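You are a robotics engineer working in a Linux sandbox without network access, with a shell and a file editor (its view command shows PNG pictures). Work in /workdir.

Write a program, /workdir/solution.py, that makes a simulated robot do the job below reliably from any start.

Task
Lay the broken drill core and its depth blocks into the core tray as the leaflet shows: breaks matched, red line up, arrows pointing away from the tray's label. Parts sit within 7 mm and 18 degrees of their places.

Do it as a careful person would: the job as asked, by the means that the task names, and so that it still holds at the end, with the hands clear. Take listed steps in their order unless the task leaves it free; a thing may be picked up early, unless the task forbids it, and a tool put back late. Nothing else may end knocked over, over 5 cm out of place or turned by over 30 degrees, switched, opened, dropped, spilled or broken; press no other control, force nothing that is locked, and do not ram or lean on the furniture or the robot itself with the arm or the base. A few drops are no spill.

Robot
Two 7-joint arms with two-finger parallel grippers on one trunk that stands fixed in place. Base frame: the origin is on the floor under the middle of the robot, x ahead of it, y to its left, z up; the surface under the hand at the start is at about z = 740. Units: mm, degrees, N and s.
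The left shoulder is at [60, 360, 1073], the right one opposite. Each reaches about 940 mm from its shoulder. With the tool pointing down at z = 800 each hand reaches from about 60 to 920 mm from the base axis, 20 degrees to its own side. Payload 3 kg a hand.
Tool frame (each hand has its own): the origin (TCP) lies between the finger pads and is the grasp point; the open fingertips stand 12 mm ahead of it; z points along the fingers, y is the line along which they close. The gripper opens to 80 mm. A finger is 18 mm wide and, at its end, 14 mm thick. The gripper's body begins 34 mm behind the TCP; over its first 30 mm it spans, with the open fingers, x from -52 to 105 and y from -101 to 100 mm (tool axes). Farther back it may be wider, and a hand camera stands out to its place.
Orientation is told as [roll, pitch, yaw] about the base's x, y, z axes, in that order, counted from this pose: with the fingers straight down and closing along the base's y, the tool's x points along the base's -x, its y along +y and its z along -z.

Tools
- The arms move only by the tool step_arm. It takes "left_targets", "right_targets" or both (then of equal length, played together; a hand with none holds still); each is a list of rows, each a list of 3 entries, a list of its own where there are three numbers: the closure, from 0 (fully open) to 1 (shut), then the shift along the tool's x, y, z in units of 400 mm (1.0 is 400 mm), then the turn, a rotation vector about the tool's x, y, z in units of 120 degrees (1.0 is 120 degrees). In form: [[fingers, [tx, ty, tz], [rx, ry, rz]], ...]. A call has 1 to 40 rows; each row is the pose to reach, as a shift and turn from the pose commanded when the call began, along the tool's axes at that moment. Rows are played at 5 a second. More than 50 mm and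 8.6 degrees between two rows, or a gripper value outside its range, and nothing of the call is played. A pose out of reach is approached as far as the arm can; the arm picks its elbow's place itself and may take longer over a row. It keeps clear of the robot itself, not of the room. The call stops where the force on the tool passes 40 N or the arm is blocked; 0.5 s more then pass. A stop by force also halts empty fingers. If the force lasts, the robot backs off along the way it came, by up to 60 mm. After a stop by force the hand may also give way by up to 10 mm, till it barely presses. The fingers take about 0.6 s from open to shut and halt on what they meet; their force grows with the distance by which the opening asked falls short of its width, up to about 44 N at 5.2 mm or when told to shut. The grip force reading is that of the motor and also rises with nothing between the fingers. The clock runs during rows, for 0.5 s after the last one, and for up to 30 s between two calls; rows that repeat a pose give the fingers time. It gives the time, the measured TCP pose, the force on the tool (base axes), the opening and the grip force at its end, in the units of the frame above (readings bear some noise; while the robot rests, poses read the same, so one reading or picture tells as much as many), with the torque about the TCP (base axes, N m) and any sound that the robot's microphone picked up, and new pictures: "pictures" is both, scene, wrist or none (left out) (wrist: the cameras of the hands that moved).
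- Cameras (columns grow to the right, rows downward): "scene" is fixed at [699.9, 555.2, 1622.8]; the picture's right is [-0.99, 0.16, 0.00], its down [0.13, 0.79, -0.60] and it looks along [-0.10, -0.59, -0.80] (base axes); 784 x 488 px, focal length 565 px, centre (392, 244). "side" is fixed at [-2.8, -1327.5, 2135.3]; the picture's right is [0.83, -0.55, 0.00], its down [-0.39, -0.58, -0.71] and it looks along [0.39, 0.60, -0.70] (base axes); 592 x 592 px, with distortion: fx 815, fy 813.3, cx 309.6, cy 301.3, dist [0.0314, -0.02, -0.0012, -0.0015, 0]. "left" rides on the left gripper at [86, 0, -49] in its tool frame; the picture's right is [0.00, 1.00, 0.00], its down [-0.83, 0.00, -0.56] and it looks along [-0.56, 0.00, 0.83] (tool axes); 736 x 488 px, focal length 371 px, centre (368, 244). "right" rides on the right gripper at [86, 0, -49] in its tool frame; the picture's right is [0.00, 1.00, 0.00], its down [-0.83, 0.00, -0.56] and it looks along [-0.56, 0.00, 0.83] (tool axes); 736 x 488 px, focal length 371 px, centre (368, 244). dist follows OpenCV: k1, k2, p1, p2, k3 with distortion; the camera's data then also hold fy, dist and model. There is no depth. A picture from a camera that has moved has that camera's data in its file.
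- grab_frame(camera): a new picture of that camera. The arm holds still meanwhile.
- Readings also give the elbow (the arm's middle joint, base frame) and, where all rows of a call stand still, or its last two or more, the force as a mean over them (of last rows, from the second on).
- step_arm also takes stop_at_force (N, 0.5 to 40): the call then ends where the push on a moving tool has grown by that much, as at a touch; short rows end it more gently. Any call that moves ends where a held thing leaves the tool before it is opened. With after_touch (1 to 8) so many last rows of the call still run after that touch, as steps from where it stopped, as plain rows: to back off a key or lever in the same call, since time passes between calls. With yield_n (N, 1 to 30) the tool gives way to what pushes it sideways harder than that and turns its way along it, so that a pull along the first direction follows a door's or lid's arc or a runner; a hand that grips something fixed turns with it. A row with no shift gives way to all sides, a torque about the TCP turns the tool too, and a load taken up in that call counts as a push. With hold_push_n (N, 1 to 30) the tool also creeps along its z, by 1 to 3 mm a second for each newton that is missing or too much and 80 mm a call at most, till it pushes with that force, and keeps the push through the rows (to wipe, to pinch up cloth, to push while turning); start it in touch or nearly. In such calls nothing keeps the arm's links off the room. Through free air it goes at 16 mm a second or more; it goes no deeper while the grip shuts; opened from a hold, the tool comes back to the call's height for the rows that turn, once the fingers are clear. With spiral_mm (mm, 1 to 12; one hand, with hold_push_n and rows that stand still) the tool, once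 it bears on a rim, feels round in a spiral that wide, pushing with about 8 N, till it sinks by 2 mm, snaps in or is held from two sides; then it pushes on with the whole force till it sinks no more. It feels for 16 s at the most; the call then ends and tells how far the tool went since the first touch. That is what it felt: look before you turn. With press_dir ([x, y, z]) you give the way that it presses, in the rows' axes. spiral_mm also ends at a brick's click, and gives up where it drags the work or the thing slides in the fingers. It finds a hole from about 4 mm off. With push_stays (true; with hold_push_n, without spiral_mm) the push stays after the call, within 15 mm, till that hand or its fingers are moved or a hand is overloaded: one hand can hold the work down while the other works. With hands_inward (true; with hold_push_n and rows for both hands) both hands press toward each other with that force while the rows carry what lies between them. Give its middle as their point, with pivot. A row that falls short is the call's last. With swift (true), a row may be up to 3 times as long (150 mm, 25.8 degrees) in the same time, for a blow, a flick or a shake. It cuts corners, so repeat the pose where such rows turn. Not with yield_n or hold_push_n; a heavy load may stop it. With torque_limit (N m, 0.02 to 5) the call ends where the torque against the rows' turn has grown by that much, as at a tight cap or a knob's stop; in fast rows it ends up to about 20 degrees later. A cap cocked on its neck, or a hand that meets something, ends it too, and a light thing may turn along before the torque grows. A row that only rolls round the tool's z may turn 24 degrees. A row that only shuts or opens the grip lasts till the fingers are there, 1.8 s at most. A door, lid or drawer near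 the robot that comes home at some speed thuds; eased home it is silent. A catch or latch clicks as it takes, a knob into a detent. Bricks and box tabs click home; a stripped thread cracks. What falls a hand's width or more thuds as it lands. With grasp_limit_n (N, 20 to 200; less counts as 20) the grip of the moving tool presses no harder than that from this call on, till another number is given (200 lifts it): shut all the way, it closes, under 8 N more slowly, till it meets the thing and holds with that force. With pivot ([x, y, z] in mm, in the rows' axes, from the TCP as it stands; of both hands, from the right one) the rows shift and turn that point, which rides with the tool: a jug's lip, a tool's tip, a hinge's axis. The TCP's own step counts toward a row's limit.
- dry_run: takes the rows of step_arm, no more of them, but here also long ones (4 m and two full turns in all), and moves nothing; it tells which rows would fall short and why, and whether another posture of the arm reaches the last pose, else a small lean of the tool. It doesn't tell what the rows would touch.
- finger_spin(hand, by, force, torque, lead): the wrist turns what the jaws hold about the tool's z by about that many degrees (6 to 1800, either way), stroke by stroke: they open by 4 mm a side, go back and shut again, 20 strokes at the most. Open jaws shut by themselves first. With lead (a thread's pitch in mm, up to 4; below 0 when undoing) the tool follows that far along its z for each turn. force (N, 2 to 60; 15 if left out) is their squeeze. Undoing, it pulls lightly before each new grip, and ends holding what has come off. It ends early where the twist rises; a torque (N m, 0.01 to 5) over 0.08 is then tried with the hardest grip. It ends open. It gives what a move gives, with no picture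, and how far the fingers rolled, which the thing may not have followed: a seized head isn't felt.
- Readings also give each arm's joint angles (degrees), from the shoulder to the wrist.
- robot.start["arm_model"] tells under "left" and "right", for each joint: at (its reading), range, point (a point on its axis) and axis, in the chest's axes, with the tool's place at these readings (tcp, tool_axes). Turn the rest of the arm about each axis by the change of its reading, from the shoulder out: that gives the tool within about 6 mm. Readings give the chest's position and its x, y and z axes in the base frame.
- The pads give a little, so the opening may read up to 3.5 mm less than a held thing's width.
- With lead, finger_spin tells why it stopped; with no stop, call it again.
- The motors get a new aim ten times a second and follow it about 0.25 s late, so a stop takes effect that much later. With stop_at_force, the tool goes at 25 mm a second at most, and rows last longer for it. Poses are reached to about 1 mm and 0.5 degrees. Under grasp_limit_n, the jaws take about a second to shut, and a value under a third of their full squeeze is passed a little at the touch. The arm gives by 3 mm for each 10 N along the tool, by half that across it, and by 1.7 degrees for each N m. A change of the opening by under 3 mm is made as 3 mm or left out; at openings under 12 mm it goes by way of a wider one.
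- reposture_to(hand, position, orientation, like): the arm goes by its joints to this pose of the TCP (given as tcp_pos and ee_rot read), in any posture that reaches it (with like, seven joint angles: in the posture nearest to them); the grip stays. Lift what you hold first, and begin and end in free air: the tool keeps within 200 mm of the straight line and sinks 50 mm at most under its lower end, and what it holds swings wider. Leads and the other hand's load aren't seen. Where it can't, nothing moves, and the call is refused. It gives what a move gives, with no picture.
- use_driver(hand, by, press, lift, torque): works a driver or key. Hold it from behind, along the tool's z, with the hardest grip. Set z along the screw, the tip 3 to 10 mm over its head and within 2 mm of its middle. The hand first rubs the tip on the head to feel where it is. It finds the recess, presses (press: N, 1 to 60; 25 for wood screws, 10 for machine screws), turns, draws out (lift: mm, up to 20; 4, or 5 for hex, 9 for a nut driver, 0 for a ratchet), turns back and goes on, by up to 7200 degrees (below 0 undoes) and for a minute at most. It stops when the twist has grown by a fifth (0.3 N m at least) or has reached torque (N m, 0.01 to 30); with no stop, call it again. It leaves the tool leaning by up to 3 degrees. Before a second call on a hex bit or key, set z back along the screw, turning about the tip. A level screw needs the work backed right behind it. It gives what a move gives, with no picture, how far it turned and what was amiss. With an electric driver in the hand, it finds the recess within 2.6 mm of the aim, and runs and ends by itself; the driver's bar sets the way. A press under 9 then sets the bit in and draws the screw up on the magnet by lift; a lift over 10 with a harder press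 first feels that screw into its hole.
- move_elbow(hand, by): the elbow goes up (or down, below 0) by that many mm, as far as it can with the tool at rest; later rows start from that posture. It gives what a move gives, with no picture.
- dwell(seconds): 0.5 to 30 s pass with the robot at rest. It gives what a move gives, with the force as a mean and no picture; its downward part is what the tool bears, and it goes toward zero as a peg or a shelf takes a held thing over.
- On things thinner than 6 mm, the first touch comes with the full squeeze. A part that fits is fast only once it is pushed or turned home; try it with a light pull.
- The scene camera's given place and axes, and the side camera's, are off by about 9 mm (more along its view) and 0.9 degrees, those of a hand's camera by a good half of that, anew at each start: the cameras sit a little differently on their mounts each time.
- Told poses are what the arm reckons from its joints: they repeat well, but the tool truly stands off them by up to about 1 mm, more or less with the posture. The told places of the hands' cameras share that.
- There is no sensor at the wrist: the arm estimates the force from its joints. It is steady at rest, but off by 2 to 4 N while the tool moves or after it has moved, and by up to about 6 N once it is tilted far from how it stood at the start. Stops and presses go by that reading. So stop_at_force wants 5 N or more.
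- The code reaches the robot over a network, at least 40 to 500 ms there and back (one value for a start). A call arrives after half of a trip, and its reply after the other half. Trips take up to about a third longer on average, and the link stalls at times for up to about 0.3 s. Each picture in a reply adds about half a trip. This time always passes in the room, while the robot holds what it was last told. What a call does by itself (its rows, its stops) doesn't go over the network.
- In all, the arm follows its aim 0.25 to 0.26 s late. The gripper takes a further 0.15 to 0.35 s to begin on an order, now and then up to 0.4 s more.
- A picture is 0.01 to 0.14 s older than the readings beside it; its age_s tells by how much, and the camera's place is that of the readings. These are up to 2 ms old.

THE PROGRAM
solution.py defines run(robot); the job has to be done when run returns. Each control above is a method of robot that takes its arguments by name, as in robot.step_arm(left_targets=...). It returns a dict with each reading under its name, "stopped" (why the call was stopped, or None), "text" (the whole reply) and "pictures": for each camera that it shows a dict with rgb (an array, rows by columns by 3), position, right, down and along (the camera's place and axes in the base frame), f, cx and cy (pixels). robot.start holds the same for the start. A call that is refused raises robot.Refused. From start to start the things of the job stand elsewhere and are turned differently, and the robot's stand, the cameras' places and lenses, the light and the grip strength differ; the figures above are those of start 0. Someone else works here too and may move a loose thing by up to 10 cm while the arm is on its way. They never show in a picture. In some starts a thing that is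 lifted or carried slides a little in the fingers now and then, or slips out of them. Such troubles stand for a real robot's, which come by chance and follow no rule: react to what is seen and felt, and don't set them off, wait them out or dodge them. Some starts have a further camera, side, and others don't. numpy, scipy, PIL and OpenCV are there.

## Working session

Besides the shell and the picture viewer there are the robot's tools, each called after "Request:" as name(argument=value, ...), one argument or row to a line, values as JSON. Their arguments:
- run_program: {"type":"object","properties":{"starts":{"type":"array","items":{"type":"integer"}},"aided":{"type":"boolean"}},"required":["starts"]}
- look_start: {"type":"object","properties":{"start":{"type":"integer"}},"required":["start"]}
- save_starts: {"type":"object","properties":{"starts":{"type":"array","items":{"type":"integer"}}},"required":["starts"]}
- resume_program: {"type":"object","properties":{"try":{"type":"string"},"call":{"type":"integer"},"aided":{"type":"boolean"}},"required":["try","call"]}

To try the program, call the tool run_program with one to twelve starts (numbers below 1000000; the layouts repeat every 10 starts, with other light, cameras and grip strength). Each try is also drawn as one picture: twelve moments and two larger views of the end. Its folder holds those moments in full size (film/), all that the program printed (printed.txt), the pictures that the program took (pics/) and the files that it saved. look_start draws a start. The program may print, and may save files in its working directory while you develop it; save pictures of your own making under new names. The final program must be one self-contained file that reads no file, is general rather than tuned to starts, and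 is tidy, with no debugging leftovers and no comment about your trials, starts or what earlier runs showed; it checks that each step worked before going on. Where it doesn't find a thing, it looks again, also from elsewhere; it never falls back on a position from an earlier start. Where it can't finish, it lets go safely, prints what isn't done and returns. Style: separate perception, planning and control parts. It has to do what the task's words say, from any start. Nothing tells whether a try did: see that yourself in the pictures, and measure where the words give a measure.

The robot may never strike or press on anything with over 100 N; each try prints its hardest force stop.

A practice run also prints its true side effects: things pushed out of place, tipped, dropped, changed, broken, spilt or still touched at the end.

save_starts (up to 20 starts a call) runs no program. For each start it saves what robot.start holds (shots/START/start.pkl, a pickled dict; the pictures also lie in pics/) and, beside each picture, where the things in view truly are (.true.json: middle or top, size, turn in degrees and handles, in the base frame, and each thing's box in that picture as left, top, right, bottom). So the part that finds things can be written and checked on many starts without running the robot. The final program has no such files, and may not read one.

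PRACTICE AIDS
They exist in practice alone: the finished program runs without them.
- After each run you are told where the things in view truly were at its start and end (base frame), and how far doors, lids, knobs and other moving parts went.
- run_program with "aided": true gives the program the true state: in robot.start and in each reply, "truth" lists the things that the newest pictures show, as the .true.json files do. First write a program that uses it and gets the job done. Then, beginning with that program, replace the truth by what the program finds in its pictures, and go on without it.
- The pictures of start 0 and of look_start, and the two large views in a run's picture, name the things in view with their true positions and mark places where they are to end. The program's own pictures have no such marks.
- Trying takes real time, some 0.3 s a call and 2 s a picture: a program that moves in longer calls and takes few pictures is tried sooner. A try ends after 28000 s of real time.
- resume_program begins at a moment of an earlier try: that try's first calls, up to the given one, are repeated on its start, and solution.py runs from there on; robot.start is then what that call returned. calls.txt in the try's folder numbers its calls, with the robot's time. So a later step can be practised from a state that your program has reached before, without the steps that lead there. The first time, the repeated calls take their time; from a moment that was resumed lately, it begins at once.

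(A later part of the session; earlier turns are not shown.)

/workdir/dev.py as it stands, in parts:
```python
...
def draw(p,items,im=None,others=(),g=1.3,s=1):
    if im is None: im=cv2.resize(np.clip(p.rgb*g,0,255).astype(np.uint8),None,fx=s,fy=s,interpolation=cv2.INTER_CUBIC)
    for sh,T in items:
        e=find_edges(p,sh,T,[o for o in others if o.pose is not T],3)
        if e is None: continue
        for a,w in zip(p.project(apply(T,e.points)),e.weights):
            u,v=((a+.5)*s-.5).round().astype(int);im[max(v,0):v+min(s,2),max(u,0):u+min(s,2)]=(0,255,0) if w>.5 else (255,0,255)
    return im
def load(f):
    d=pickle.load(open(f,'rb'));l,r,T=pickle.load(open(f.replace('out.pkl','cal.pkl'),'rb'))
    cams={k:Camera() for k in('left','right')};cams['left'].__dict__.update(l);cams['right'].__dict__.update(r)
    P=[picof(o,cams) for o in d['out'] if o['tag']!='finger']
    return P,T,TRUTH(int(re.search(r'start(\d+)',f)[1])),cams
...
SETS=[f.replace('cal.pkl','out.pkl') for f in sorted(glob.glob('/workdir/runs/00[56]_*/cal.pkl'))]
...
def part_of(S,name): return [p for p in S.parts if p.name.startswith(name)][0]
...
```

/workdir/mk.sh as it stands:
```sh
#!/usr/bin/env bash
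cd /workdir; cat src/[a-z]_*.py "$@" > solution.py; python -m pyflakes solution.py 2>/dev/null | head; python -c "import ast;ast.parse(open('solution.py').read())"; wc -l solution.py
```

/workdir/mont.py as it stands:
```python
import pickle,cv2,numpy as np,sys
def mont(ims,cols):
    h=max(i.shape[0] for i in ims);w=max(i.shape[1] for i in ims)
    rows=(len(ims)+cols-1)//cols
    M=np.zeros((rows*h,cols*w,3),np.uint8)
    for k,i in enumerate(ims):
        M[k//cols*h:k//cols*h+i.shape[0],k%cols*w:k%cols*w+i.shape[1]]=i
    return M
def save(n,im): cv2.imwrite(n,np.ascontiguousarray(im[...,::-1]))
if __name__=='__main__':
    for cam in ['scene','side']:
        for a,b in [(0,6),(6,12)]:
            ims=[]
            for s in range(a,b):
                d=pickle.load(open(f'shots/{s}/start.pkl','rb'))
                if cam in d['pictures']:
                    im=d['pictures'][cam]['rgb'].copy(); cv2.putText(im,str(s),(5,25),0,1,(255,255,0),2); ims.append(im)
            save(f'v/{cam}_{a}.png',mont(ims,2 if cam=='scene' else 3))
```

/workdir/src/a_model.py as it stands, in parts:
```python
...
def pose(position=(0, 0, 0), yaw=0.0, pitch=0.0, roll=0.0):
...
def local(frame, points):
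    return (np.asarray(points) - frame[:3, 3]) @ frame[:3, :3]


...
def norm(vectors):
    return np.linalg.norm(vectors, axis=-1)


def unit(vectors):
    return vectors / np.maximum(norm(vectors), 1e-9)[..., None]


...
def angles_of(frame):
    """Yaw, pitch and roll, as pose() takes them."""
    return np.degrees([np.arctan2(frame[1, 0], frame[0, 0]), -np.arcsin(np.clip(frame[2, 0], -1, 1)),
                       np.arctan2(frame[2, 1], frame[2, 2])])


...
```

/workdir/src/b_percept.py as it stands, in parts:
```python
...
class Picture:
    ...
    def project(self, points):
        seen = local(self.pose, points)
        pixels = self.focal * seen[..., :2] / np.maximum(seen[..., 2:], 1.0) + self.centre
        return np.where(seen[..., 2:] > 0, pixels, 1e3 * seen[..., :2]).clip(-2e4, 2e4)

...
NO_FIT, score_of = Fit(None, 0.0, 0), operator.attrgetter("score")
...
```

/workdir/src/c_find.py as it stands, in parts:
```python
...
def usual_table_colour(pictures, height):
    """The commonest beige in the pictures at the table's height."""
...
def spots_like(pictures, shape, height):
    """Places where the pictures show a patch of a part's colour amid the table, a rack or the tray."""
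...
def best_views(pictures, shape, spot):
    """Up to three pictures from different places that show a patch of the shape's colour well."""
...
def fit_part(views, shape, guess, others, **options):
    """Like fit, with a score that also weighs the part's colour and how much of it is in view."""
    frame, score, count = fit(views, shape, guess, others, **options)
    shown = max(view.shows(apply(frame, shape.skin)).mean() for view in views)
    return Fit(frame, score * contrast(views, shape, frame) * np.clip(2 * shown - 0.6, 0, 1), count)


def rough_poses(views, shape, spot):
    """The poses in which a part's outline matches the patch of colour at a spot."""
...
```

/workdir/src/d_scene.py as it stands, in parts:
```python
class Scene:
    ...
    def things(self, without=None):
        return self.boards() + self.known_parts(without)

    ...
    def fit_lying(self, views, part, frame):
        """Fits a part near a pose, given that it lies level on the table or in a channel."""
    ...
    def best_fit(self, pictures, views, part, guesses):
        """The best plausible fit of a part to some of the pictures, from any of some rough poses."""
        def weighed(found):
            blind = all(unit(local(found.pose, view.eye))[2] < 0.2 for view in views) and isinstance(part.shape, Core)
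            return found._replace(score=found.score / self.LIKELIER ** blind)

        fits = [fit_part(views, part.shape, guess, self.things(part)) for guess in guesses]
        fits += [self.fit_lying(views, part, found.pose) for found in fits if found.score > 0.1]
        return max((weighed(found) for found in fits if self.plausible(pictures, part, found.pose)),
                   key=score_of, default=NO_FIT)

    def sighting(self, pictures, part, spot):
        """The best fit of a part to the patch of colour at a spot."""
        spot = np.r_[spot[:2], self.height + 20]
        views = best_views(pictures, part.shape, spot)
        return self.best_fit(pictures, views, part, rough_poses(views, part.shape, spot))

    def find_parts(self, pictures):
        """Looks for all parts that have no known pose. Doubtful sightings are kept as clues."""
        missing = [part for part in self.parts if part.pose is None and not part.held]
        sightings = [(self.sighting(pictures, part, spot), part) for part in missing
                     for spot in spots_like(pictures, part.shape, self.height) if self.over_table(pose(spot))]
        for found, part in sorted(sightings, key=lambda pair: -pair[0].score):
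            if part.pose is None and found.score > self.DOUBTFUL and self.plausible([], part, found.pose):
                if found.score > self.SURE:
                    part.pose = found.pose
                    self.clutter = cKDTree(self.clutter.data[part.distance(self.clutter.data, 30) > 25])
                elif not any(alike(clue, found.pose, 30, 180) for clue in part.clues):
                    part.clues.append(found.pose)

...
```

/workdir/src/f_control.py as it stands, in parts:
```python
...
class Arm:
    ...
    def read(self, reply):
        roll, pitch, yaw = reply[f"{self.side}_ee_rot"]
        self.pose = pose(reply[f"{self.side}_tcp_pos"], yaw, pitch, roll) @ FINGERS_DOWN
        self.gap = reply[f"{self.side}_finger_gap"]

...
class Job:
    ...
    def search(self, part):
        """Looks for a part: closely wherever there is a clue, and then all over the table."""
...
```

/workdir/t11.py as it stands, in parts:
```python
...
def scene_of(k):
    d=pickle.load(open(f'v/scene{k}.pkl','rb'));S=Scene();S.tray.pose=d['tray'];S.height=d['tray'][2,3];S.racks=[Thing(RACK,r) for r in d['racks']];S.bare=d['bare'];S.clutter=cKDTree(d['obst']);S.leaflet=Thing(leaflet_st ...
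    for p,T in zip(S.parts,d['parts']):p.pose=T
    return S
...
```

```bash
cd /workdir && cat > t15.py <<'E'
from dev import *
import t11
ims=[]
for a,name in ((0,'green'),(6,'green'),(6,'long basalt')):
    P,T,tr,cams=load(SETS[a]);V=P[:10:2]+P[10:]
    for c in cams.values(): c.table_colour=usual_table_colour([p for p in P[:10] if p.camera is c],740)
    S=t11.scene_of(int(re.search(r'start(\d+)',SETS[a])[1])%10)
    p=part_of(S,name);print(SETS[a],tr[p.name])
    for q in S.parts:q.pose=None
    for spot in spots_like(V,p.shape,S.height):
        if norm(spot[:2]-tr[p.name]['centre'][:2])>50: continue
        views=best_views(V,p.shape,spot);print('spot',spot,[v.eye for v in views])
        for g in rough_poses(views,p.shape,spot):
            f=fit_part(views,p.shape,g,S.things(p));l=S.fit_lying(views,p,f.pose)
            print('  ',g[:3,3],angles_of(g),'->',f.pose[:3,3],angles_of(f.pose),'%.2f'%f.score,'->',l.pose[:3,3],angles_of(l.pose),'%.2f'%l.score)
        b=S.sighting(V,p,spot)
        for v in views:
            im=draw(v,[(p.shape,b.pose)],s=3);u,w=(v.project(b.pose[:3,3])*3).astype(int)
            im=np.pad(im,((200,200),(200,200),(0,0)));ims.append(im[w:w+400,u:u+400])
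save('v/a.png',mont(ims,3)) if False else None
import math
while len(ims)%3: ims.append(ims[0]*0)
cv2.imwrite('v/a.png',np.vstack([np.hstack(ims[i:i+3]) for i in range(0,len(ims),3)])[...,::-1])
E
python t15.py
```

```text
/workdir/runs/005_start1/out.pkl {'name': 'green depth block', 'centre': [600.0, 8.0, 760.0], 'size': [20.0, 37.0, 40.0], 'yaw': -39.0, 'tilt': 0, 'foot_top_z': [740.0, 780.0], 'box': [0, 106, 41, 153]}
spot [604.    8.  760.4] [array([587.92,  66.9 , 969.44]), array([676.69, -14.83, 954.25]), array([668.94, 173.55, 953.74])]
   [599.07   8.02 758.83] [140.  -0.   0.] -> [599.89   8.16 759.79] [141.63   0.81  -0.27] 0.67 -> [599.82   8.27 760.4 ] [142.2    0.03   0.  ] 0.76
   [599.23   7.5  762.08] [144.  -0. 180.] -> [599.84   8.19 761.26] [ 142.95    0.26 -178.84] 0.42 -> [599.79   8.09 760.4 ] [ 143.15    0.02 -179.98] 0.46
   [600.29   5.7  757.78] [-104.   90.    0.] -> [601.92   3.74 761.71] [-36.64  82.94  64.37] 0.12 -> [603.24   1.2  750.4 ] [-148.23   90.    -45.44] 0.10
   [599.88   6.71 758.49] [-36.  -0.  90.] -> [599.05   7.39 761.16] [-37.9   -0.71  87.39] 0.52 -> [599.18   6.62 758.9 ] [-36.95   0.01  90.01] 0.55
spot [600.   56.  760.4] [array([ 664.73, -296.85,  949.6 ])]
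   [600.   12.  760.4] [100.  -0.   0.] -> [599.33  12.4  760.8 ] [101.68   0.55   2.09] 0.42 -> [599.08  13.62 760.4 ] [104.97   0.     0.  ] 0.46
   [602.   18.  760.4] [-12.  -0. 180.] -> [602.53  17.41 761.01] [-11.14  -0.53 179.94] 0.68 -> [602.34  18.77 760.4 ] [-11.18  -0.   180.  ] 0.77
   [596.   36.  750.4] [-92.  90.   0.] -> [595.77  35.91 751.06] [ 15.14  80.96 108.42] 0.32 -> [595.38  37.68 750.4 ] [-74.7   90.    16.61] 0.29
   [602.   22.  758.9] [-8. -0. 90.] -> [602.25  23.97 757.73] [-7.8  -4.63 88.73] 0.62 -> [603.08  19.89 758.9 ] [-7.23 -0.   90.  ] 0.56
/workdir/runs/006_start29/out.pkl {'name': 'green depth block', 'centre': [553.0, 55.0, 760.0], 'size': [20.0, 37.0, 40.0], 'yaw': -25.0, 'tilt': 0, 'foot_top_z': [740.0, 780.0], 'box': [0, 89, 56, 140]}
spot [552.    72.   760.84] [array([629.14, -17.13, 952.91]), array([534.48,  65.  , 970.75]), array([ 426.29,  353.1 , 1062.92])]
   [553.7   54.55 760.26] [-24.  -0.   0.] -> [553.27  54.6  759.97] [-25.94   0.54   0.39] 0.74 -> [553.36  54.62 760.83] [-25.61   0.02  -0.  ] 0.79
   [553.54  54.48 762.25] [-24.  -0. 180.] -> [553.57  54.77 760.93] [ -25.17    0.09 -179.82] 0.45 -> [553.58  54.74 760.84] [-25.26  -0.   180.  ] 0.49
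   [555.3   54.19 759.47] [-116.   90.    0.] -> [555.47  54.81 759.82] [ -6.23  80.81 111.19] 0.23 -> [551.78  58.49 750.84] [  71.32   90.   -171.65] 0.13
   [555.05  56.99 762.18] [-24.  -0.  90.] -> [554.19  56.47 761.35] [-25.08   0.11  90.74] 0.49 -> [554.22  56.34 759.34] [-24.7    0.01  90.01] 0.42
spot [540.    28.   760.84] [array([615.29, 179.23, 952.85])]
   [548.    46.   760.84] [152.  -0.   0.] -> [548.74  46.13 760.46] [154.48  -1.35  -1.44] 0.43 -> [549.14  45.88 760.84] [154.19   0.01   0.  ] 0.40
   [550.    48.   760.84] [156.  -0. 180.] -> [551.29  50.66 764.09] [154.54  -0.27 179.38] 0.77 -> [550.38  48.51 760.84] [154.89  -0.   179.99] 0.86
   [550.    42.   750.84] [-108.   90.    0.] -> [550.92  38.79 750.25] [-17.8   84.16  86.83] 0.14 -> [551.06  39.42 750.84] [-63.38  90.    42.48] 0.12
   [548.    48.   759.34] [148.  -0.  90.] -> [551.27  50.64 763.43] [154.49  -0.36  97.31] 0.91 -> [549.83  47.4  759.34] [154.73   0.    90.  ] 0.86
/workdir/runs/006_start29/out.pkl {'name': 'long basalt piece', 'centre': [921.0, 272.0, 758.0], 'size': [92.0, 36.0, 36.0], 'yaw': -88.0, 'tilt': 90, 'foot_top_z': [740.0, 776.0], 'box': [291, 367, 355, 396]}
spot [916.   272.   760.84] [array([630.84, 264.4 , 974.68]), array([629.14, -17.13, 952.91]), array([ 426.29,  353.1 , 1062.92])]
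   [934.37 280.47 747.14] [ 92.  -0. -87.] -> [931.01 280.96 750.9 ] [ 96.55  -2.5  -93.13] 0.36 -> [919.22 279.89 758.83] [ 92.62  -0.01 -92.83] 0.45
   [923.72 274.66 754.7 ] [-88.  -0.  87.] -> [920.46 273.68 758.16] [-88.16  -0.29  87.8 ] 0.65 -> [919.66 273.58 758.83] [-87.59   0.01  87.51] 0.73
spot [904.   228.   760.84] [array([629.14, -17.13, 952.91]), array([559.17,  64.2 , 926.91]), array([ 426.25,   83.  , 1062.91])]
   [930.72 279.34 750.21] [-88.  -0.  87.] -> [921.78 274.89 757.09] [-87.64   0.12  89.55] 0.66 -> [919.06 272.84 758.83] [-87.81  -0.01  88.13] 0.68
   [951.98 293.69 736.52] [ 92.  -0. -87.] -> [950.06 293.48 738.55] [ 93.01  -2.81 -93.99] 0.22 -> [919.4  264.12 758.84] [ 92.72   0.   -92.74] 0.35
```

View /workdir/v/a.png

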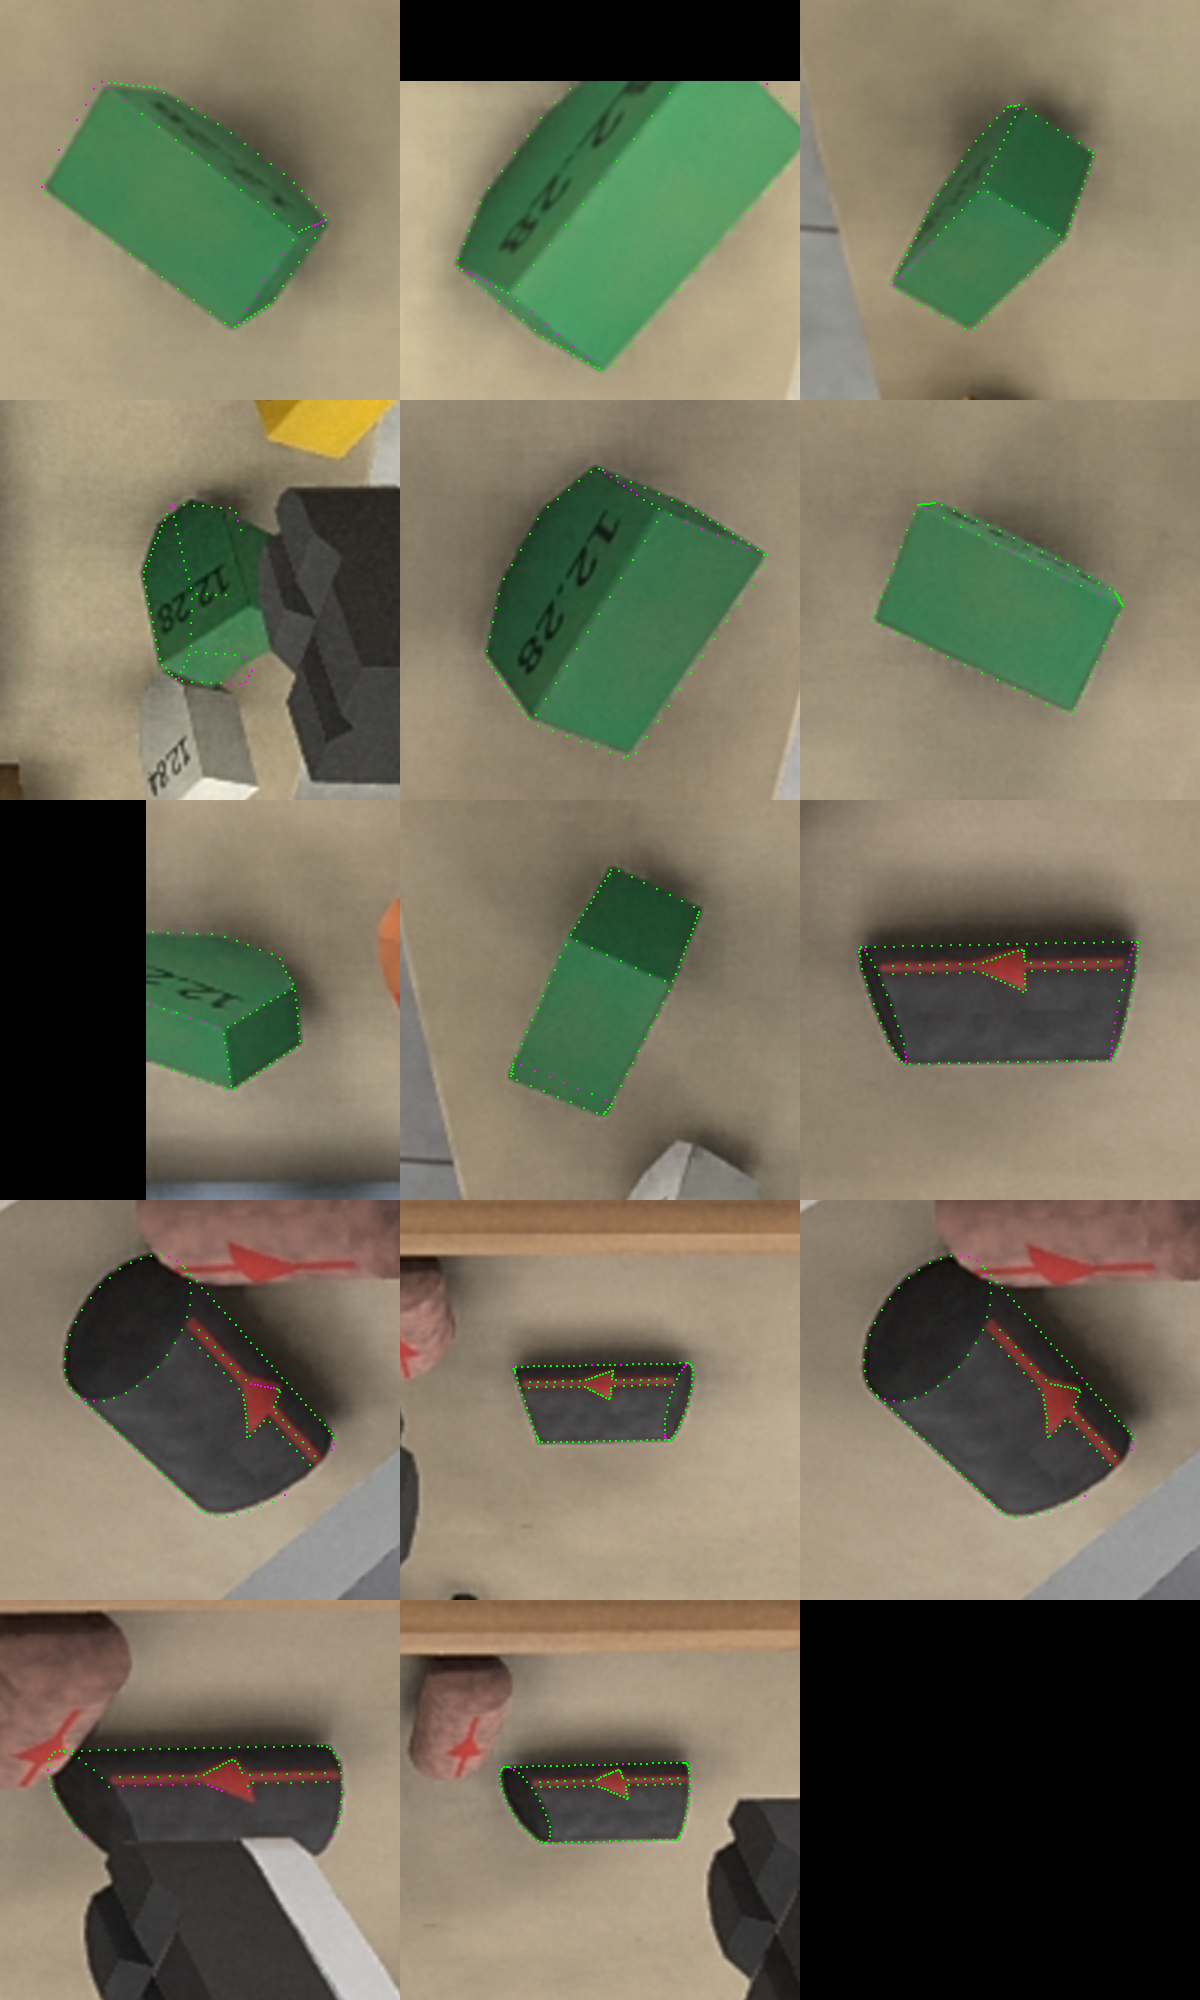

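```bash
cd /workdir && python - <<'E'
import re
f='src/d_scene.py';s=open(f).read()
old=s[s.index("        def weighed(found):"):s.index("        fits = [fit_part(views, part.shape, guess")]
new='''        def weighed(found):
            if isinstance(part.shape, Core):
                oddness = all(unit(local(found.pose, view.eye))[2] < 0.2 for view in views)
            else:
                oddness = 2 * (found.pose[2, 2] < 0.7)
            return found._replace(score=found.score / self.LIKELIER ** oddness)

'''
s=s.replace(old,new)
old=s[s.index("        spot = np.r_[spot[:2], self.height + 20]"):s.index("    def find_parts")]
new='''        found, views = NO_FIT, None
        for _ in range(2):
            spot = np.r_[spot[:2], self.height + 20]
            if views != (views := best_views(pictures, part.shape, spot)):
                found = self.best_fit(pictures, views, part, rough_poses(views, part.shape, spot))
            if found.score > self.DOUBTFUL:
                spot = found.pose[:3, 3]
        return found

'''
s=s.replace(old,new);open(f,'w').write(s)
E
(timeout 500 python t14.py 0 1 2 011 > o0.txt 2>&1 &  timeout 500 python t14.py 3 4 5 6 > o1.txt 2>&1; wait); cat o0.txt o1.txt; ./mk.sh src/debug.py
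```

```text
0
 scores [0.65 0.66 0.75 0.76 0.8  0.82] false [('yellow dep', np.float64(0.24), array([ 828., -966.]))] 38s
1
 scores [0.62 0.68 0.71 0.74 0.76 0.76] false [] 40s
2
    long basalt piece [-0.43 -0.34  0.72] [ 0.44  0.01 22.35]
 scores [0.64 0.68 0.7  0.75 0.84 0.85] false [('short basa', np.float64(0.28), array([478., -43.]))] 37s
011
   MISSING short marl piece 1
   MISSING long limestone piece 1
 scores [0.   0.32 0.67 0.72 0.75 0.77] false [('long limes', np.float64(0.26), array([ 887., -375.])), ('short lime', np.float64(0.33), array([ 877., -375.]))] 45s
3
 scores [0.54 0.65 0.66 0.78 0.78 0.8 ] false [] 37s
4
 scores [0.71 0.72 0.74 0.76 0.8  0.84] false [] 38s
5
 scores [0.62 0.68 0.73 0.81 0.85 0.87] false [] 39s
6
    long basalt piece [-0.36 -1.29  0.83] [ 0.42  0.01 87.54]
 scores [0.73 0.73 0.74 0.76 0.77 0.79] false [('short basa', np.float64(0.25), array([ 947., -761.]))] 41s
1658 solution.py
```

Request:
run_program(
  starts=[4,9,1],
  aided=true,
)

```text
start 4: the program ran to its end; ended at 1247 s after 489 calls; force stops 0; side effects: none; picture: runs/012_start4/film.png
truly, at the start (base frame, mm): yellow depth block middle [581.0, -176.0, 760.0], turned -174.0 degrees; short laterite piece middle [550.0, -373.0, 758.0], turned -57.0 degrees; long laterite piece middle [861.0, 276.0, 758.0], turned -123.0 degrees; short sandstone piece middle [648.0, 172.0, 766.0], turned 90.0 degrees; long sandstone piece middle [637.0, -600.0, 758.0], turned -27.0 degrees; green depth block middle [581.0, -10.0, 760.0], turned -46.0 degrees; long marl piece middle [648.0, 298.0, 766.0], turned -90.0 degrees; short marl piece middle [858.0, -456.0, 758.0], turned 82.0 degrees; long limestone piece middle [865.0, -376.0, 758.0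], turned 2.0 degrees; short limestone piece middle [561.0, 143.0, 758.0], turned 155.0 degrees; red depth block middle [546.0, -73.0, 760.0], turned -156.0 degrees; short basalt piece middle [558.0, -460.0, 758.0], turned -90.0 degrees; long basalt piece middle [716.0, 183.0, 766.0], turned -90.0 degrees; short granite piece middle [784.0, 317.0, 766.0], turned 90.0 degrees; long granite piece middle [768.0, -355.0, 766.0], turned -90.0 degrees; white depth block middle [542.0, -230.0, 760.0], turned -86.0 degrees
truly, at the end (base frame, mm): yellow depth block middle [772.0, 33.0, 765.0], turned -90.0 degrees; short laterite piece middle [773.0, -10.0, 763.0], turned -90.0 degrees; long laterite piece middle [774.0, -78.0, 763.0], turned -90.0 degrees; short sandstone piece middle [774.0, -150.0, 763.0], turned -90.0 degrees; long sandstone piece middle [773.0, -214.0, 763.0], turned -90.0 degrees; green depth block middle [714.0, 32.0, 765.0], turned 90.0 degrees; long marl piece middle [715.0, -25.0, 763.0], turned -90.0 degrees; short marl piece middle [715.0, -90.0, 763.0], turned -90.0 degrees; long limestone piece middle [715.0, -162.0, 763.0], turned -90.0 degrees; short limestone piece middle [715.0, -229.0, 763.0], turned -90.0 degrees; red depth block middle [657.0, 34.0, 765.0], turned 90.0 degrees; short basalt piece middle [657.0, -7.0, 763.0], turned -90.0 degrees; long basalt piece middle [657.0, -72.0, 763.0], turned -90.0 degrees; short granite piece middle [658.0, -133.0, 763.0], turned -90.0 degrees; long granite piece middle [657.0, -199.0, 763.0], turned -89.0 degrees; white depth block middle [658.0, -252.0, 765.0], turned -90.0 degrees
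Not done: the yellow depth block is not at its place in the tray.

start 9: the program ran to its end; ended at 1326 s after 447 calls; force stops 0; side effects: none; picture: runs/012_start9/film.png
truly, at the start (base frame, mm): yellow depth block middle [543.0, -304.0, 760.0], turned -26.0 degrees; short laterite piece middle [632.0, -300.0, 766.0], turned -90.0 degrees; long laterite piece middle [557.0, 163.0, 758.0], turned -108.0 degrees; short sandstone piece middle [632.0, 195.0, 766.0], turned 90.0 degrees; long sandstone piece middle [700.0, -419.0, 766.0], turned -90.0 degrees; green depth block middle [553.0, 55.0, 760.0], turned -25.0 degrees; long marl piece middle [687.0, 446.0, 758.0], turned 108.0 degrees; short marl piece middle [951.0, -344.0, 758.0], turned -109.0 degrees; long limestone piece middle [547.0, -460.0, 758.0], turned -123.0 degrees; short limestone piece middle [545.0, 309.0, 758.0], turned -86.0 degrees; red depth block middle [569.0, -207.0, 760.0], turned 47.0 degrees; short basalt piece middle [547.0, -118.0, 758.0], turned -107.0 degrees; long basalt piece middle [921.0, 272.0, 758.0], turned -88.0 degrees; short granite piece middle [850.0, 193.0, 758.0], turned 178.0 degrees; long granite piece middle [768.0, -305.0, 766.0], turned -90.0 degrees; white depth block middle [561.0, -16.0, 760.0], turned -38.0 degrees
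truly, at the end (base frame, mm): yellow depth block middle [774.0, 83.0, 765.0], turned 90.0 degrees; short laterite piece middle [773.0, 40.0, 763.0], turned -90.0 degrees; long laterite piece middle [774.0, -28.0, 763.0], turned -90.0 degrees; short sandstone piece middle [772.0, -98.0, 763.0], turned -90.0 degrees; long sandstone piece middle [774.0, -165.0, 763.0], turned -90.0 degrees; green depth block middle [715.0, 83.0, 765.0], turned 90.0 degrees; long marl piece middle [715.0, 25.0, 763.0], turned -90.0 degrees; short marl piece middle [951.0, -344.0, 758.0], turned -109.0 degrees; long limestone piece middle [715.0, -112.0, 763.0], turned -89.0 degrees; short limestone piece middle [715.0, -179.0, 763.0], turned -90.0 degrees; red depth block middle [657.0, 84.0, 765.0], turned 90.0 degrees; short basalt piece middle [657.0, 43.0, 763.0], turned -90.0 degrees; long basalt piece middle [657.0, -23.0, 763.0], turned -90.0 degrees; short granite piece middle [657.0, -83.0, 763.0], turned -89.0 degrees; long granite piece middle [658.0, -150.0, 763.0], turned -90.0 degrees; white depth block middle [657.0, -202.0, 765.0], turned 90.0 degrees
Not done: the short marl piece is not at its place in the tray.

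start 1: the program ran to its end; ended at 954 s after 385 calls; force stops 0; side effects: none; picture: runs/012_start1/film.png
truly, at the start (base frame, mm): yellow depth block middle [581.0, -92.0, 760.0], turned -27.0 degrees; short laterite piece middle [682.0, -300.0, 766.0], turned -90.0 degrees; long laterite piece middle [905.0, 194.0, 758.0], turned 165.0 degrees; short sandstone piece middle [919.0, 297.0, 758.0], turned 98.0 degrees; long sandstone piece middle [588.0, -395.0, 758.0], turned 87.0 degrees; green depth block middle [600.0, 8.0, 760.0], turned -39.0 degrees; long marl piece middle [692.0, 319.0, 766.0], turned -90.0 degrees; short marl piece middle [818.0, -439.0, 766.0], turned -90.0 degrees; long limestone piece middle [618.0, -528.0, 758.0], turned -16.0 degrees; short limestone piece middle [605.0, 266.0, 758.0], turned -61.0 degrees; red depth block middle [593.0, -254.0, 760.0], turned 81.0 degrees; short basalt piece middle [926.0, -366.0, 758.0], turned 81.0 degrees; long basalt piece middle [760.0, 203.0, 766.0], turned -90.0 degrees; short granite piece middle [689.0, 435.0, 758.0], turned -160.0 degrees; long granite piece middle [818.0, -306.0, 766.0], turned -90.0 degrees; white depth block middle [601.0, 103.0, 760.0], turned -24.0 degrees
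truly, at the end (base frame, mm): yellow depth block middle [823.0, 83.0, 765.0], turned -89.0 degrees; short laterite piece middle [823.0, 40.0, 763.0], turned -89.0 degrees; long laterite piece middle [823.0, -28.0, 763.0], turned -90.0 degrees; short sandstone piece middle [822.0, -99.0, 763.0], turned -90.0 degrees; long sandstone piece middle [823.0, -164.0, 763.0], turned -90.0 degrees; green depth block middle [765.0, 83.0, 765.0], turned -90.0 degrees; long marl piece middle [765.0, 25.0, 763.0], turned -90.0 degrees; short marl piece middle [766.0, -40.0, 763.0], turned -90.0 degrees; long limestone piece middle [765.0, -113.0, 763.0], turned -90.0 degrees; short limestone piece middle [765.0, -179.0, 763.0], turned -90.0 degrees; red depth block middle [707.0, 82.0, 765.0], turned 90.0 degrees; short basalt piece middle [706.0, 43.0, 763.0], turned -90.0 degrees; long basalt piece middle [706.0, -23.0, 763.0], turned -90.0 degrees; short granite piece middle [708.0, -84.0, 763.0], turned -90.0 degrees; long granite piece middle [707.0, -150.0, 763.0], turned -90.0 degrees; white depth block middle [707.0, -203.0, 765.0], turned -90.0 degrees
Not done: the long laterite piece is not at its place in the tray.
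Not done: the short basalt piece is not at its place in the tray.
Not done: the long basalt piece is not at its place in the tray.
```

```bash
cd /workdir; grep -v "grip\|tray True\|  hold" runs/012_start4/log.txt | cut -c1-170 | head -150
```

```text
 45    96 survey True [ 715.  -109.7  739.8][-90.  -0.   0.] 2 racks, leaflet [  0.  108.8  -0.1] missing ['long limestone piece'] 138s
 45    96   SEARCHED yellow depth block True
 45    96   SEARCHED short laterite piece True
 45    96   SEARCHED long laterite piece True
 45    96   SEARCHED short sandstone piece True
 45    96   SEARCHED long sandstone piece True
 45    96   SEARCHED green depth block True
 45    96   SEARCHED long marl piece True
 45    96   SEARCHED short marl piece True
 47   131    FOUND long limestone piece [ 864.6 -375.9  757.8][ 1.9  0.  -0.5] ERR [ 0.6  0.2 -0.2] -0
 47   131   SEARCHED long limestone piece True
 47   131   SEARCHED short limestone piece True
 47   131   SEARCHED red depth block True
 47   131   SEARCHED short basalt piece True
 47   131   SEARCHED long basalt piece True
 47   131   SEARCHED short granite piece True
 47   131   SEARCHED long granite piece True
 47   131   SEARCHED white depth block True
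 47   131 LAY yellow depth block [ 581.4 -176.   759.8][ 5.5  0.  -0. ]
 47   131   plan yellow depth block left 1.8 open 28 lift 0.0 GOAL 0.1s
 51   145    measure yellow depth block [ 581.2 -175.6  759.8][ 5.7 -0.  -0. ] ERR [ 0.2  0.4 -0.2] -0 scores [9.8 9.8 9.8]
 60   167    measure yellow depth block PLACE [-0.5  0.7 -0. ][-0.3 -0.   0.1] ERR [-0.1  0.3 -0.2] -0 scores [8.5 8.8 8.8]
 60   167 LAY short laterite piece [ 548.3 -370.   757.8][-56.5   0.   -0.3]
 60   167   plan short laterite piece right 3.6 open 44 lift 0.7 GOAL 0.5s
 63   180    measure short laterite piece [ 548.  -369.9  757.8][-56.4   0.    0.1] ERR [-0.2  0.4 -0.2] 1 scores [10.2 10.2 10.2]
 72   202    measure short laterite piece PLACE [-0.2  0.4 -0. ][0.  0.  0.5] ERR [ 0.4  0.3 -0.2] 0 scores [8.3 8.3 8.3]
 72   202 LAY long laterite piece [860.3 275.3 757.8][-123.9   -0.    -1.2]
 72   202   plan long laterite piece left 18.9 open 44 lift 0.0 REST [552.   60.  757.8][180.  -0.   0.] 4.9s
 76   220    measure long laterite piece [860.3 275.1 757.8][-123.5    0.    -0.8] ERR [-0.2 -0.1 -0.2] -0 scores [10.4 10.4 10.4]
 85   242    measure long laterite piece [551.2  60.2 757.8][179.9  -0.   -0.7] ERR [-1.   0.2 -0.2] -0 scores [9.8 9.8 9.8]
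 85   242   plan long laterite piece right 3.5 open 44 lift 0.7 GOAL 0.2s
 89   257    measure long laterite piece [552.1  60.3 757.8][179.8  -0.   -0.1] ERR [ 0.   0.3 -0.2] -0 scores [10.2 10.2 10.2]
 98   279    measure long laterite piece PLACE [-0.2  0.2 -0. ][ 0.4  0.  -1.2] ERR [ 0.3 -0.1 -0.2] 1 scores [8.3 8.3 8.3]
 98   279 LAY short sandstone piece [647.2 170.5 765.8][90.1  0.   1.2]
 98   279   plan short sandstone piece right 11.2 open 44 lift 0.7 GOAL 0.4s
100   284    measure short sandstone piece [647.5 170.4 765.8][90.2  0.   0. ] ERR [-0.5  0.2 -0.2] 0 scores [10. 10. 10.]
100   284   refined short sandstone piece right 10.7 open 44 lift 0.7 GOAL 0.0s
106   300   release short sandstone piece right 9.5 open 44 lift 1.1 GOAL 0.0s
110   310    measure short sandstone piece PLACE [ 0.9  0.8 -0.1][0.2 0.1 0.1] ERR [ 0.  -0.5 -0.2] 0 tilt 1 scores [7.2 7.2 7.2 7.2 2.9 7.2]
110   310 LAY long sandstone piece [ 641.5 -601.7  757.8][-27.3  -0.    0.4]
110   310   plan long sandstone piece right 6.4 open 44 lift 0.7 GOAL 1.0s
112   316    measure long sandstone piece [ 641.5 -602.3  757.8][-27.2   0.    0.1] ERR [ 0.7 -0.3 -0.2] -0 scores [10. 10. 10.]
121   340    measure long sandstone piece PLACE [ 1.2 -0.1 -0.1][-0.5 -0.  -1.1] ERR [ 0.1 -1.1 -0.2] -1 scores [7.1 7.1 7.1 3.8 4.1 0. ]
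121   340 LAY green depth block [581.1  -9.6 759.8][134.9   0.   -0. ]
121   340   plan green depth block right 0.4 open 45 lift 0.0 GOAL 0.1s
123   344    measure green depth block [582.3 -10.6 758.3][134.    0.2   0.1] ERR [ 1.3 -0.6 -1.7] -0 scores [9.3 9.3 9.8]
132   368    measure green depth block PLACE [ 1.4 -0.5  0. ][ 0.1  0.  -0. ] ERR [ 0.5 -0.1 -0.2] 0 scores [10.3 10.4 10.4]
132   368 LAY long marl piece [647.5 302.3 765.8][-90.2  -0.   -0.1]
132   368   plan long marl piece left 0.4 open 44 lift 0.0 GOAL 0.6s
136   380    measure long marl piece [648.1 302.3 765.8][-90.2   0.    0.6] ERR [ 0.1  0.3 -0.2] -0 scores [9.8 9.8 9.8]
145   402    measure long marl piece PLACE [ 0.6 -0.   0. ][ 0.   0.  -0.2] ERR [-0.4 -0.6 -0.2] 0 scores [8.4 8.4 8.4]
145   402 LAY short marl piece [ 859.  -454.2  757.1][81.8  0.7  0.4]
145   402   plan short marl piece right 3.5 open 44 lift 0.7 GOAL 0.5s
149   416    measure short marl piece [ 858.4 -454.8  757.8][82.3 -0.   0.2] ERR [ 0.2 -0.6 -0.2] 0 scores [10.3 10.3 10.3]
159   443    measure short marl piece PLACE [-0.6  0.1  0. ][0.5 0.  0.7] ERR [ 0.1  0.2 -0.2] 1 scores [8.3 8.3 8.3]
159   443 LAY long limestone piece [ 864.6 -375.9  757.8][ 1.9  0.  -0.5]
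159   443   plan long limestone piece right 6.2 open 44 lift 2.6 GOAL 0.7s
161   449    measure long limestone piece [ 864.1 -376.1  757.8][ 1.8  0.  -0.3] ERR [ 0.1 -0.1 -0.2] -0 scores [10.   9.9  9.9]
170   472    measure long limestone piece PLACE [-0.5 -0.  -0. ][-0.2  0.  -0.3] ERR [ 0.  -0.3 -0.2] -0 scores [9.3 9.3 9.3]
170   472 LAY short limestone piece [557.6 144.8 757.8][155.4  -0.    0.8]
170   472   plan short limestone piece right 0.4 open 44 lift 0.0 GOAL 0.4s
172   478    measure short limestone piece [558.3 144.5 757.8][155.1  -0.   -0. ] ERR [ 0.3  0.2 -0.2] 0 scores [10.3 10.3 10.3]
181   501    measure short limestone piece PLACE [-1.9  0.2 -0. ][-0.2  0.   0.7] ERR [ 0.2  0.5 -0.2] 0 scores [6.5 6.5 6.5 3.3 3.4 3.7]
181   501 LAY red depth block [545.7 -73.5 759.8][23.6  0.  -0. ]
181   501   plan red depth block left 0.4 open 45 lift 0.0 GOAL 0.1s
184   512    measure red depth block [545.8 -73.3 759.8][23.9 -0.1 -0. ] ERR [-0.2 -0.3 -0.2] -0 scores [10.6 10.6 10.6]
193   535    measure red depth block PLACE [-0.8 -0.2  0.1][-0.3  0.  -0. ] ERR [-0.2  0.1 -0.2] -0 scores [7.3 7.3 7.3 3.6 3.  2.1 5.1 4.3]
193   535 LAY short basalt piece [ 557.8 -456.6  757.8][-90.1   0.    2.4]
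193   535   plan short basalt piece right 1.2 open 44 lift 2.2 GOAL 0.4s
196   547    measure short basalt piece [ 558.  -456.8  757.8][-90.   -0.    0.3] ERR [ 0.   0.3 -0.2] 0 scores [9.7 9.8 9.8]
205   569    measure short basalt piece PLACE [-0.2 -0.4  0.1][-0.   0.   0.6] ERR [ 0.7  0.4 -0.2] 0 scores [6.3 6.4 6.4 3.8 6.4 6.4]
205   569 LAY long basalt piece [715.4 184.3 765.8][-90.2  -0.    0.1]
205   569   plan long basalt piece left 1.2 open 44 lift 2.2 GOAL 0.6s
208   582    measure long basalt piece [715.7 183.8 765.8][-90.2  -0.    0.2] ERR [-0.3 -0.4 -0.2] -0 scores [8.9 8.9 8.9]
217   603    measure long basalt piece PLACE [-3.1  0.1  4.1][-0.2  2.2  1. ] ERR [0.3 3.8 3.8] -0 scores [6.2 6.2 7.  4.  3.2 0. ]
217   603   plan long basalt piece left 1.2 open 44 lift 2.2 GOAL 0.1s
219   606    measure long basalt piece PLACE [-2.7 -0.2  3.9][-0.1  2.1  0.6] ERR [-0.1  3.4  3.6] -0 scores [5.9 6.  7.  3.2 3.8 0. ]
228   626    measure long basalt piece PLACE [0.3 0.4 0.1][-0.2  0.  -0. ] ERR [ 0.3  0.4 -0.2] -0 scores [7.3 7.3 7.3 3.9 3.7 0. ]
228   626 LAY short granite piece [783.5 320.  765.8][89.5  0.   1.7]
228   626   plan short granite piece left 1.8 open 44 lift 0.3 GOAL 0.4s
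231   635    measure short granite piece [784.1 320.7 765.8][89.6  0.  -1.2] ERR [ 0.   0.7 -0.2] -0 scores [10.3 10.3 10.3]
241   661    measure short granite piece PLACE [0.3 0.4 0. ][-0.2  0.   0.7] ERR [ 0.5 -0.5 -0.2] -0 scores [7.3 7.3 7.3 3.7 7.3 7.3]
241   661 LAY long granite piece [ 768.1 -356.5  765.8][-89.8   0.   -0.2]
241   661   plan long granite piece right 1.9 open 44 lift 2.2 GOAL 0.7s
245   676    measure long granite piece [ 768.1 -356.6  765.8][-90.1   0.    0.4] ERR [ 0.1 -0.3 -0.2] -0 scores [10.4 10.4 10.4]
254   696    measure long granite piece PLACE [-0.9  0.3  0. ][-0.4  0.   0.3] ERR [ 0.2  0.6 -0.2] -0 scores [8.4 8.5 8.5]
254   696 LAY white depth block [ 542.1 -230.   759.8][94.2 -0.  -0. ]
254   696   plan white depth block right 0.4 open 45 lift 1.5 GOAL 0.0s
256   700    measure white depth block [ 542.  -229.9  759.8][94.2 -0.  -0. ] ERR [-0.   0.1 -0.2] 0 scores [10.3 10.3 10.3]
265   720    measure white depth block PLACE [-0.4 -0.3  0. ][ 0.2 -0.   0. ] ERR [-0.5 -0.5 -0.2] 0 scores [6.4 6.4 6.4 3.9 1.2 2.  2.  3.9]
265   720 INSPECT
267   726    measure short sandstone piece PLACE [ 0.3  0.8 -0.1][-0.7  0.  -0.3] ERR [-0.3  0.1 -0.2] -1 scores [8.4 8.4 8.4]
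267   726    measure long sandstone piece PLACE [ 0.9 -0.7 -0.1][-0.1  0.  -2.7] ERR [-0.8 -0.7 -0.2] -0 scores [7.3 7.3 7.3 3.7 4.  3.7]
267   726    measure long limestone piece PLACE [-0.6 -0.4 -0. ][ 0.1  0.  -2.2] ERR [-0.5 -0.3 -0.2] 0 scores [8.4 8.4 8.4]
267   726    measure short limestone piece PLACE [-0.7 -0.  -0. ][ 0.7  0.  -0.2] ERR [-0.1 -0.2 -0.2] 1 scores [8.3 8.1 8.1]
267   726    measure short granite piece PLACE [1.3 0.7 5.3][-0.2 -1.  -0.1] ERR [ 0.7 -2.   4.9] -0 scores [7.2 7.  7.3 3.4 7.  7.1]
267   726    measure long granite piece PLACE [-1.   0.3  2.6][-0.7  2.1 -0.6] ERR [0.3 0.9 2.5] -1 scores [6.8 6.6 7.1 6.6 4.1 7.2]
267   726    measure white depth block PLACE [-0.  -0.6  0. ][ 0.1 -0.   0. ] ERR [-0.4  0.3 -0.2] 0 scores [7.8 7.8 7.8 7.8 1.5 0.7 2.9 7.8]
269   731    measure yellow depth block PLACE [ 1.  -1.6 -5.7][-0.9  0.3 -0.9] ERR [ 2.5  0.6 -5.9] -1 scores [6.8 6.8 7.8 6.9 5.3 2.7 4.2 6.9]
269   731    measure short laterite piece PLACE [-0.2 -0.  -0. ][-0.2  0.  -0.4] ERR [-0.1  0.1 -0.2] -0 scores [8.6 8.8 8.8]
269   731    measure long laterite piece PLACE [-0.2  0.5 -0. ][ 0.3  0.  -0.4] ERR [ 0.5 -0.2 -0.2] 0 scores [8.4 8.5 8.5]
269   731    measure green depth block PLACE [ 0.  -0.1  0.9][-0.6  2.5  2.2] ERR [0.9 0.6 0.6] -1 scores [5.6 5.7 6.5 5.6 3.6 1.5 3.1 5.6]
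269   731    measure long marl piece PLACE [ 0.2 -0.4  0. ][ 0.   0.  -0.7] ERR [-0.4 -0.4 -0.2] 0 scores [8.7 8.7 8.7]
269   731    measure short marl piece PLACE [-0.7  0.   0. ][0.3 0.  0.8] ERR [ 0.   0.1 -0.2] 0 scores [8.7 8.7 8.7]
269   731    measure red depth block PLACE [-1.1  0.   0.1][-0.3  0.  -0. ] ERR [-0.  -0.3 -0.2] -0 scores [5.1 5.1 5.1 1.4 2.1 1.7 3.7 2.9]
269   731    measure short basalt piece PLACE [-1.3  0.   3.7][-0.2  3.3 -0.2] ERR [1.  0.9 3.3] -0 scores [5.  5.  5.  2.7 3.5 3.5]
269   731    measure long basalt piece PLACE [-3.5  1.   8.8][-0.9  5.2 -1.4] ERR [0.9 3.7 8.4] -1 scores [6.4 5.9 6.8 5.9 4.3 6.9]
269   731 LAY yellow depth block [774.5  33.6 759.1][89.1  0.3 -0.9]
269   731   plan NO MOVE
270   740    short right [ 341.9 -432.3 1058.8] yaw 0 tilt 0 lean 0 aim [ 340. -430. 1060.] yaw 0 tilt 0 lean 0
271   746    short left [773.1  32.  898.5] yaw -0 tilt 1 lean 0 aim [774.4  33.6 901.2] yaw 0 tilt 0 lean 0
271   746 LAY long basalt piece [657.9 -67.1 771.5][-90.9   5.2  -1.3]
271   746   plan long basalt piece left 1.3 open 44 lift 2.2 GOAL 0.2s
273   750    measure long basalt piece PLACE [-3.7  0.4  5.1][-0.2  2.4  1. ] ERR [0.4 3.8 4.7] -0 scores [5.7 5.7 6.7 3.8 4.5 0. ]
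282   770    measure long basalt piece PLACE [-2.9 -0.4  4.5][0.2 2.1 1.4] ERR [-0.2  3.   4.2] 0 scores [6.  6.  6.5 5.1 5.9 0. ]
282   770   plan long basalt piece left 1.2 open 44 lift 2.2 GOAL 0.1s
284   772    measure long basalt piece PLACE [-2.8 -0.5  4.4][0.2 2.  1.3] ERR [-0.3  2.9  4.1] 0 scores [6.1 6.1 6.7 4.9 5.6 0. ]
293   792    measure long basalt piece PLACE [-2.8 -1.   4.5][-0.1  1.9 -1. ] ERR [-0.1  2.9  4.2] -0 scores [5.8 5.3 6.2 4.9 5.7 0. ]
293   792   plan long basalt piece left 1.2 open 44 lift 2.2 GOAL 0.1s
295   795    measure long basalt piece PLACE [-2.3 -0.8  3.7][-0.1  1.6 -0.8] ERR [0.1 2.5 3.4] -0 scores [5.5 5.5 6.6 4.5 5.9 0. ]
304   815    measure long basalt piece PLACE [-2.8  0.1  4.2][0.2 2.1 0.9] ERR [0.1 2.9 3.9] 0 scores [5.9 5.9 6.8 4.5 5.6 0. ]
304   815   plan long basalt piece left 1.2 open 44 lift 2.2 GOAL 0.1s
306   818    measure long basalt piece PLACE [-2.3  0.1  3.8][0.2 1.9 0.6] ERR [0.1 2.4 3.5] 0 scores [5.7 5.7 6.7 5.3 5.7 0. ]
315   838    measure long basalt piece PLACE [-4.7 -0.4  6.6][-0.1  3.4 -0.2] ERR [-0.4  5.8  6.2] -0 scores [6.2 6.2 6.3 5.3 5.6 0. ]
315   838   plan long basalt piece left 1.2 open 44 lift 2.2 GOAL 0.1s
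317   840    measure long basalt piece PLACE [-3.2  0.   5.2][0.1 2.4 1.5] ERR [-0.1  4.3  4.9] 0 scores [6.1 6.1 6.2 4.4 5.4 0. ]
326   861    measure long basalt piece PLACE [-2.3  0.1  3.9][-0.3  1.7  0.9] ERR [0.1 3.3 3.6] -0 scores [5.7 5.7 6.5 4.9 5.1 0. ]
326   861   plan long basalt piece left 1.2 open 44 lift 2.2 GOAL 0.1s
328   864    measure long basalt piece PLACE [-2.2 -0.1  4.2][-0.2  1.8  0.9] ERR [-0.1  3.3  3.8] -0 scores [5.7 5.7 6.5 4.6 5.7 0. ]
337   883    measure long basalt piece PLACE [-1.7  0.3  3.9][0.1 1.8 0.6] ERR [0.2 2.7 3.6] 0 scores [5.7 5.6 6.7 4.5 5.3 0. ]
337   883   plan long basalt piece left 1.2 open 44 lift 2.2 GOAL 0.1s
339   886    measure long basalt piece PLACE [-1.5  0.1  3.8][0.  1.8 0.5] ERR [-0.   2.5  3.5] 0 scores [5.8 5.8 6.7 4.4 5.9 0. ]
348   905    measure long basalt piece PLACE [-2.1 -0.4  3.9][0.2 2.  0.9] ERR [-0.2  3.1  3.5] -1 scores [6.  6.1 6.5 4.8 6.1 0. ]
348   905   plan long basalt piece left 1.2 open 44 lift 2.2 GOAL 0.1s
350   908    measure long basalt piece PLACE [-2.2 -0.1  3.9][0.2 2.  0.9] ERR [0.1 3.2 3.6] -1 scores [6.  6.  6.6 5.1 5.6 0. ]
359   928    measure long basalt piece PLACE [-3.  -1.5  4.7][-0.3  2.1 -1.3] ERR [-1.4  3.   4.4] -0 scores [5.9 5.7 6.  5.  5.3 0. ]
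359   928   plan long basalt piece left 1.2 open 44 lift 2.2 GOAL 0.1s
361   931    measure long basalt piece PLACE [-2.9 -1.   4.3][-0.3  1.9 -1.1] ERR [-0.9  2.9  4. ] -0 scores [5.6 5.7 6.5 5.2 5.9 0. ]
370   951    measure long basalt piece PLACE [-2.9  0.2  3.1][-0.2  1.4 -0. ] ERR [-0.7  1.9  2.8] 0 scores [6.7 6.8 6.9 4.8 5.4 0. ]
370   951   plan long basalt piece left 1.2 open 44 lift 2.2 GOAL 0.1s
372   954    measure long basalt piece PLACE [-2.   0.3  2.2][-0.1  0.9 -0.4] ERR [-0.5  1.   1.9] 0 scores [6.9 6.9 7.  5.5 5.6 0. ]
378   970    ! stopped in row 9 (left hand): the force on the tool changed by as much as was asked; the c []
378   970    short left [658.1 -70.8 807.2] yaw -90 tilt 1 lean -1 aim [657.3 -70.3 771.8] yaw -90 tilt 1 lean -1
385   982    measure long basalt piece PLACE [ 0.4 -0.5  0.1][ 0.1 -0.  -0.3] ERR [-0.4 -0.4 -0.2] 0 scores [6.3 6.5 6.5 5.2 5.3 0. ]
385   982 INSPECT
389   995    measure short sandstone piece PLACE [ 0.3  1.1 -0.1][-0.9  0.   0.7] ERR [-0.   0.2 -0.2] -1 scores [8.  7.9 7.9]
389   995    measure long sandstone piece PLACE [ 0.9 -0.6 -0.1][-0.3  0.  -2. ] ERR [-0.5 -0.7 -0.2] -0 scores [7.6 7.9 7.9 3.8 3.  0. ]
389   995    measure long limestone piece PLACE [-0.2 -0.6  2.7][ 0.  -1.  -0.7] ERR [-0.6 -0.8  2.5] 0 scores [7.7 7.8 8.1]
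389   995    measure short limestone piece PLACE [-0.8 -0.  -0. ][ 0.5  0.  -0. ] ERR [ 0.  -0.2 -0.2] 1 scores [8.5 8.4 8.4]
389   995    measure short granite piece PLACE [2.7 0.9 6.4][-0.3 -2.1  0.2] ERR [ 0.9 -2.5  6.1] -0 scores [7.3 7.3 7.7 3.5 7.2 7.8]
```

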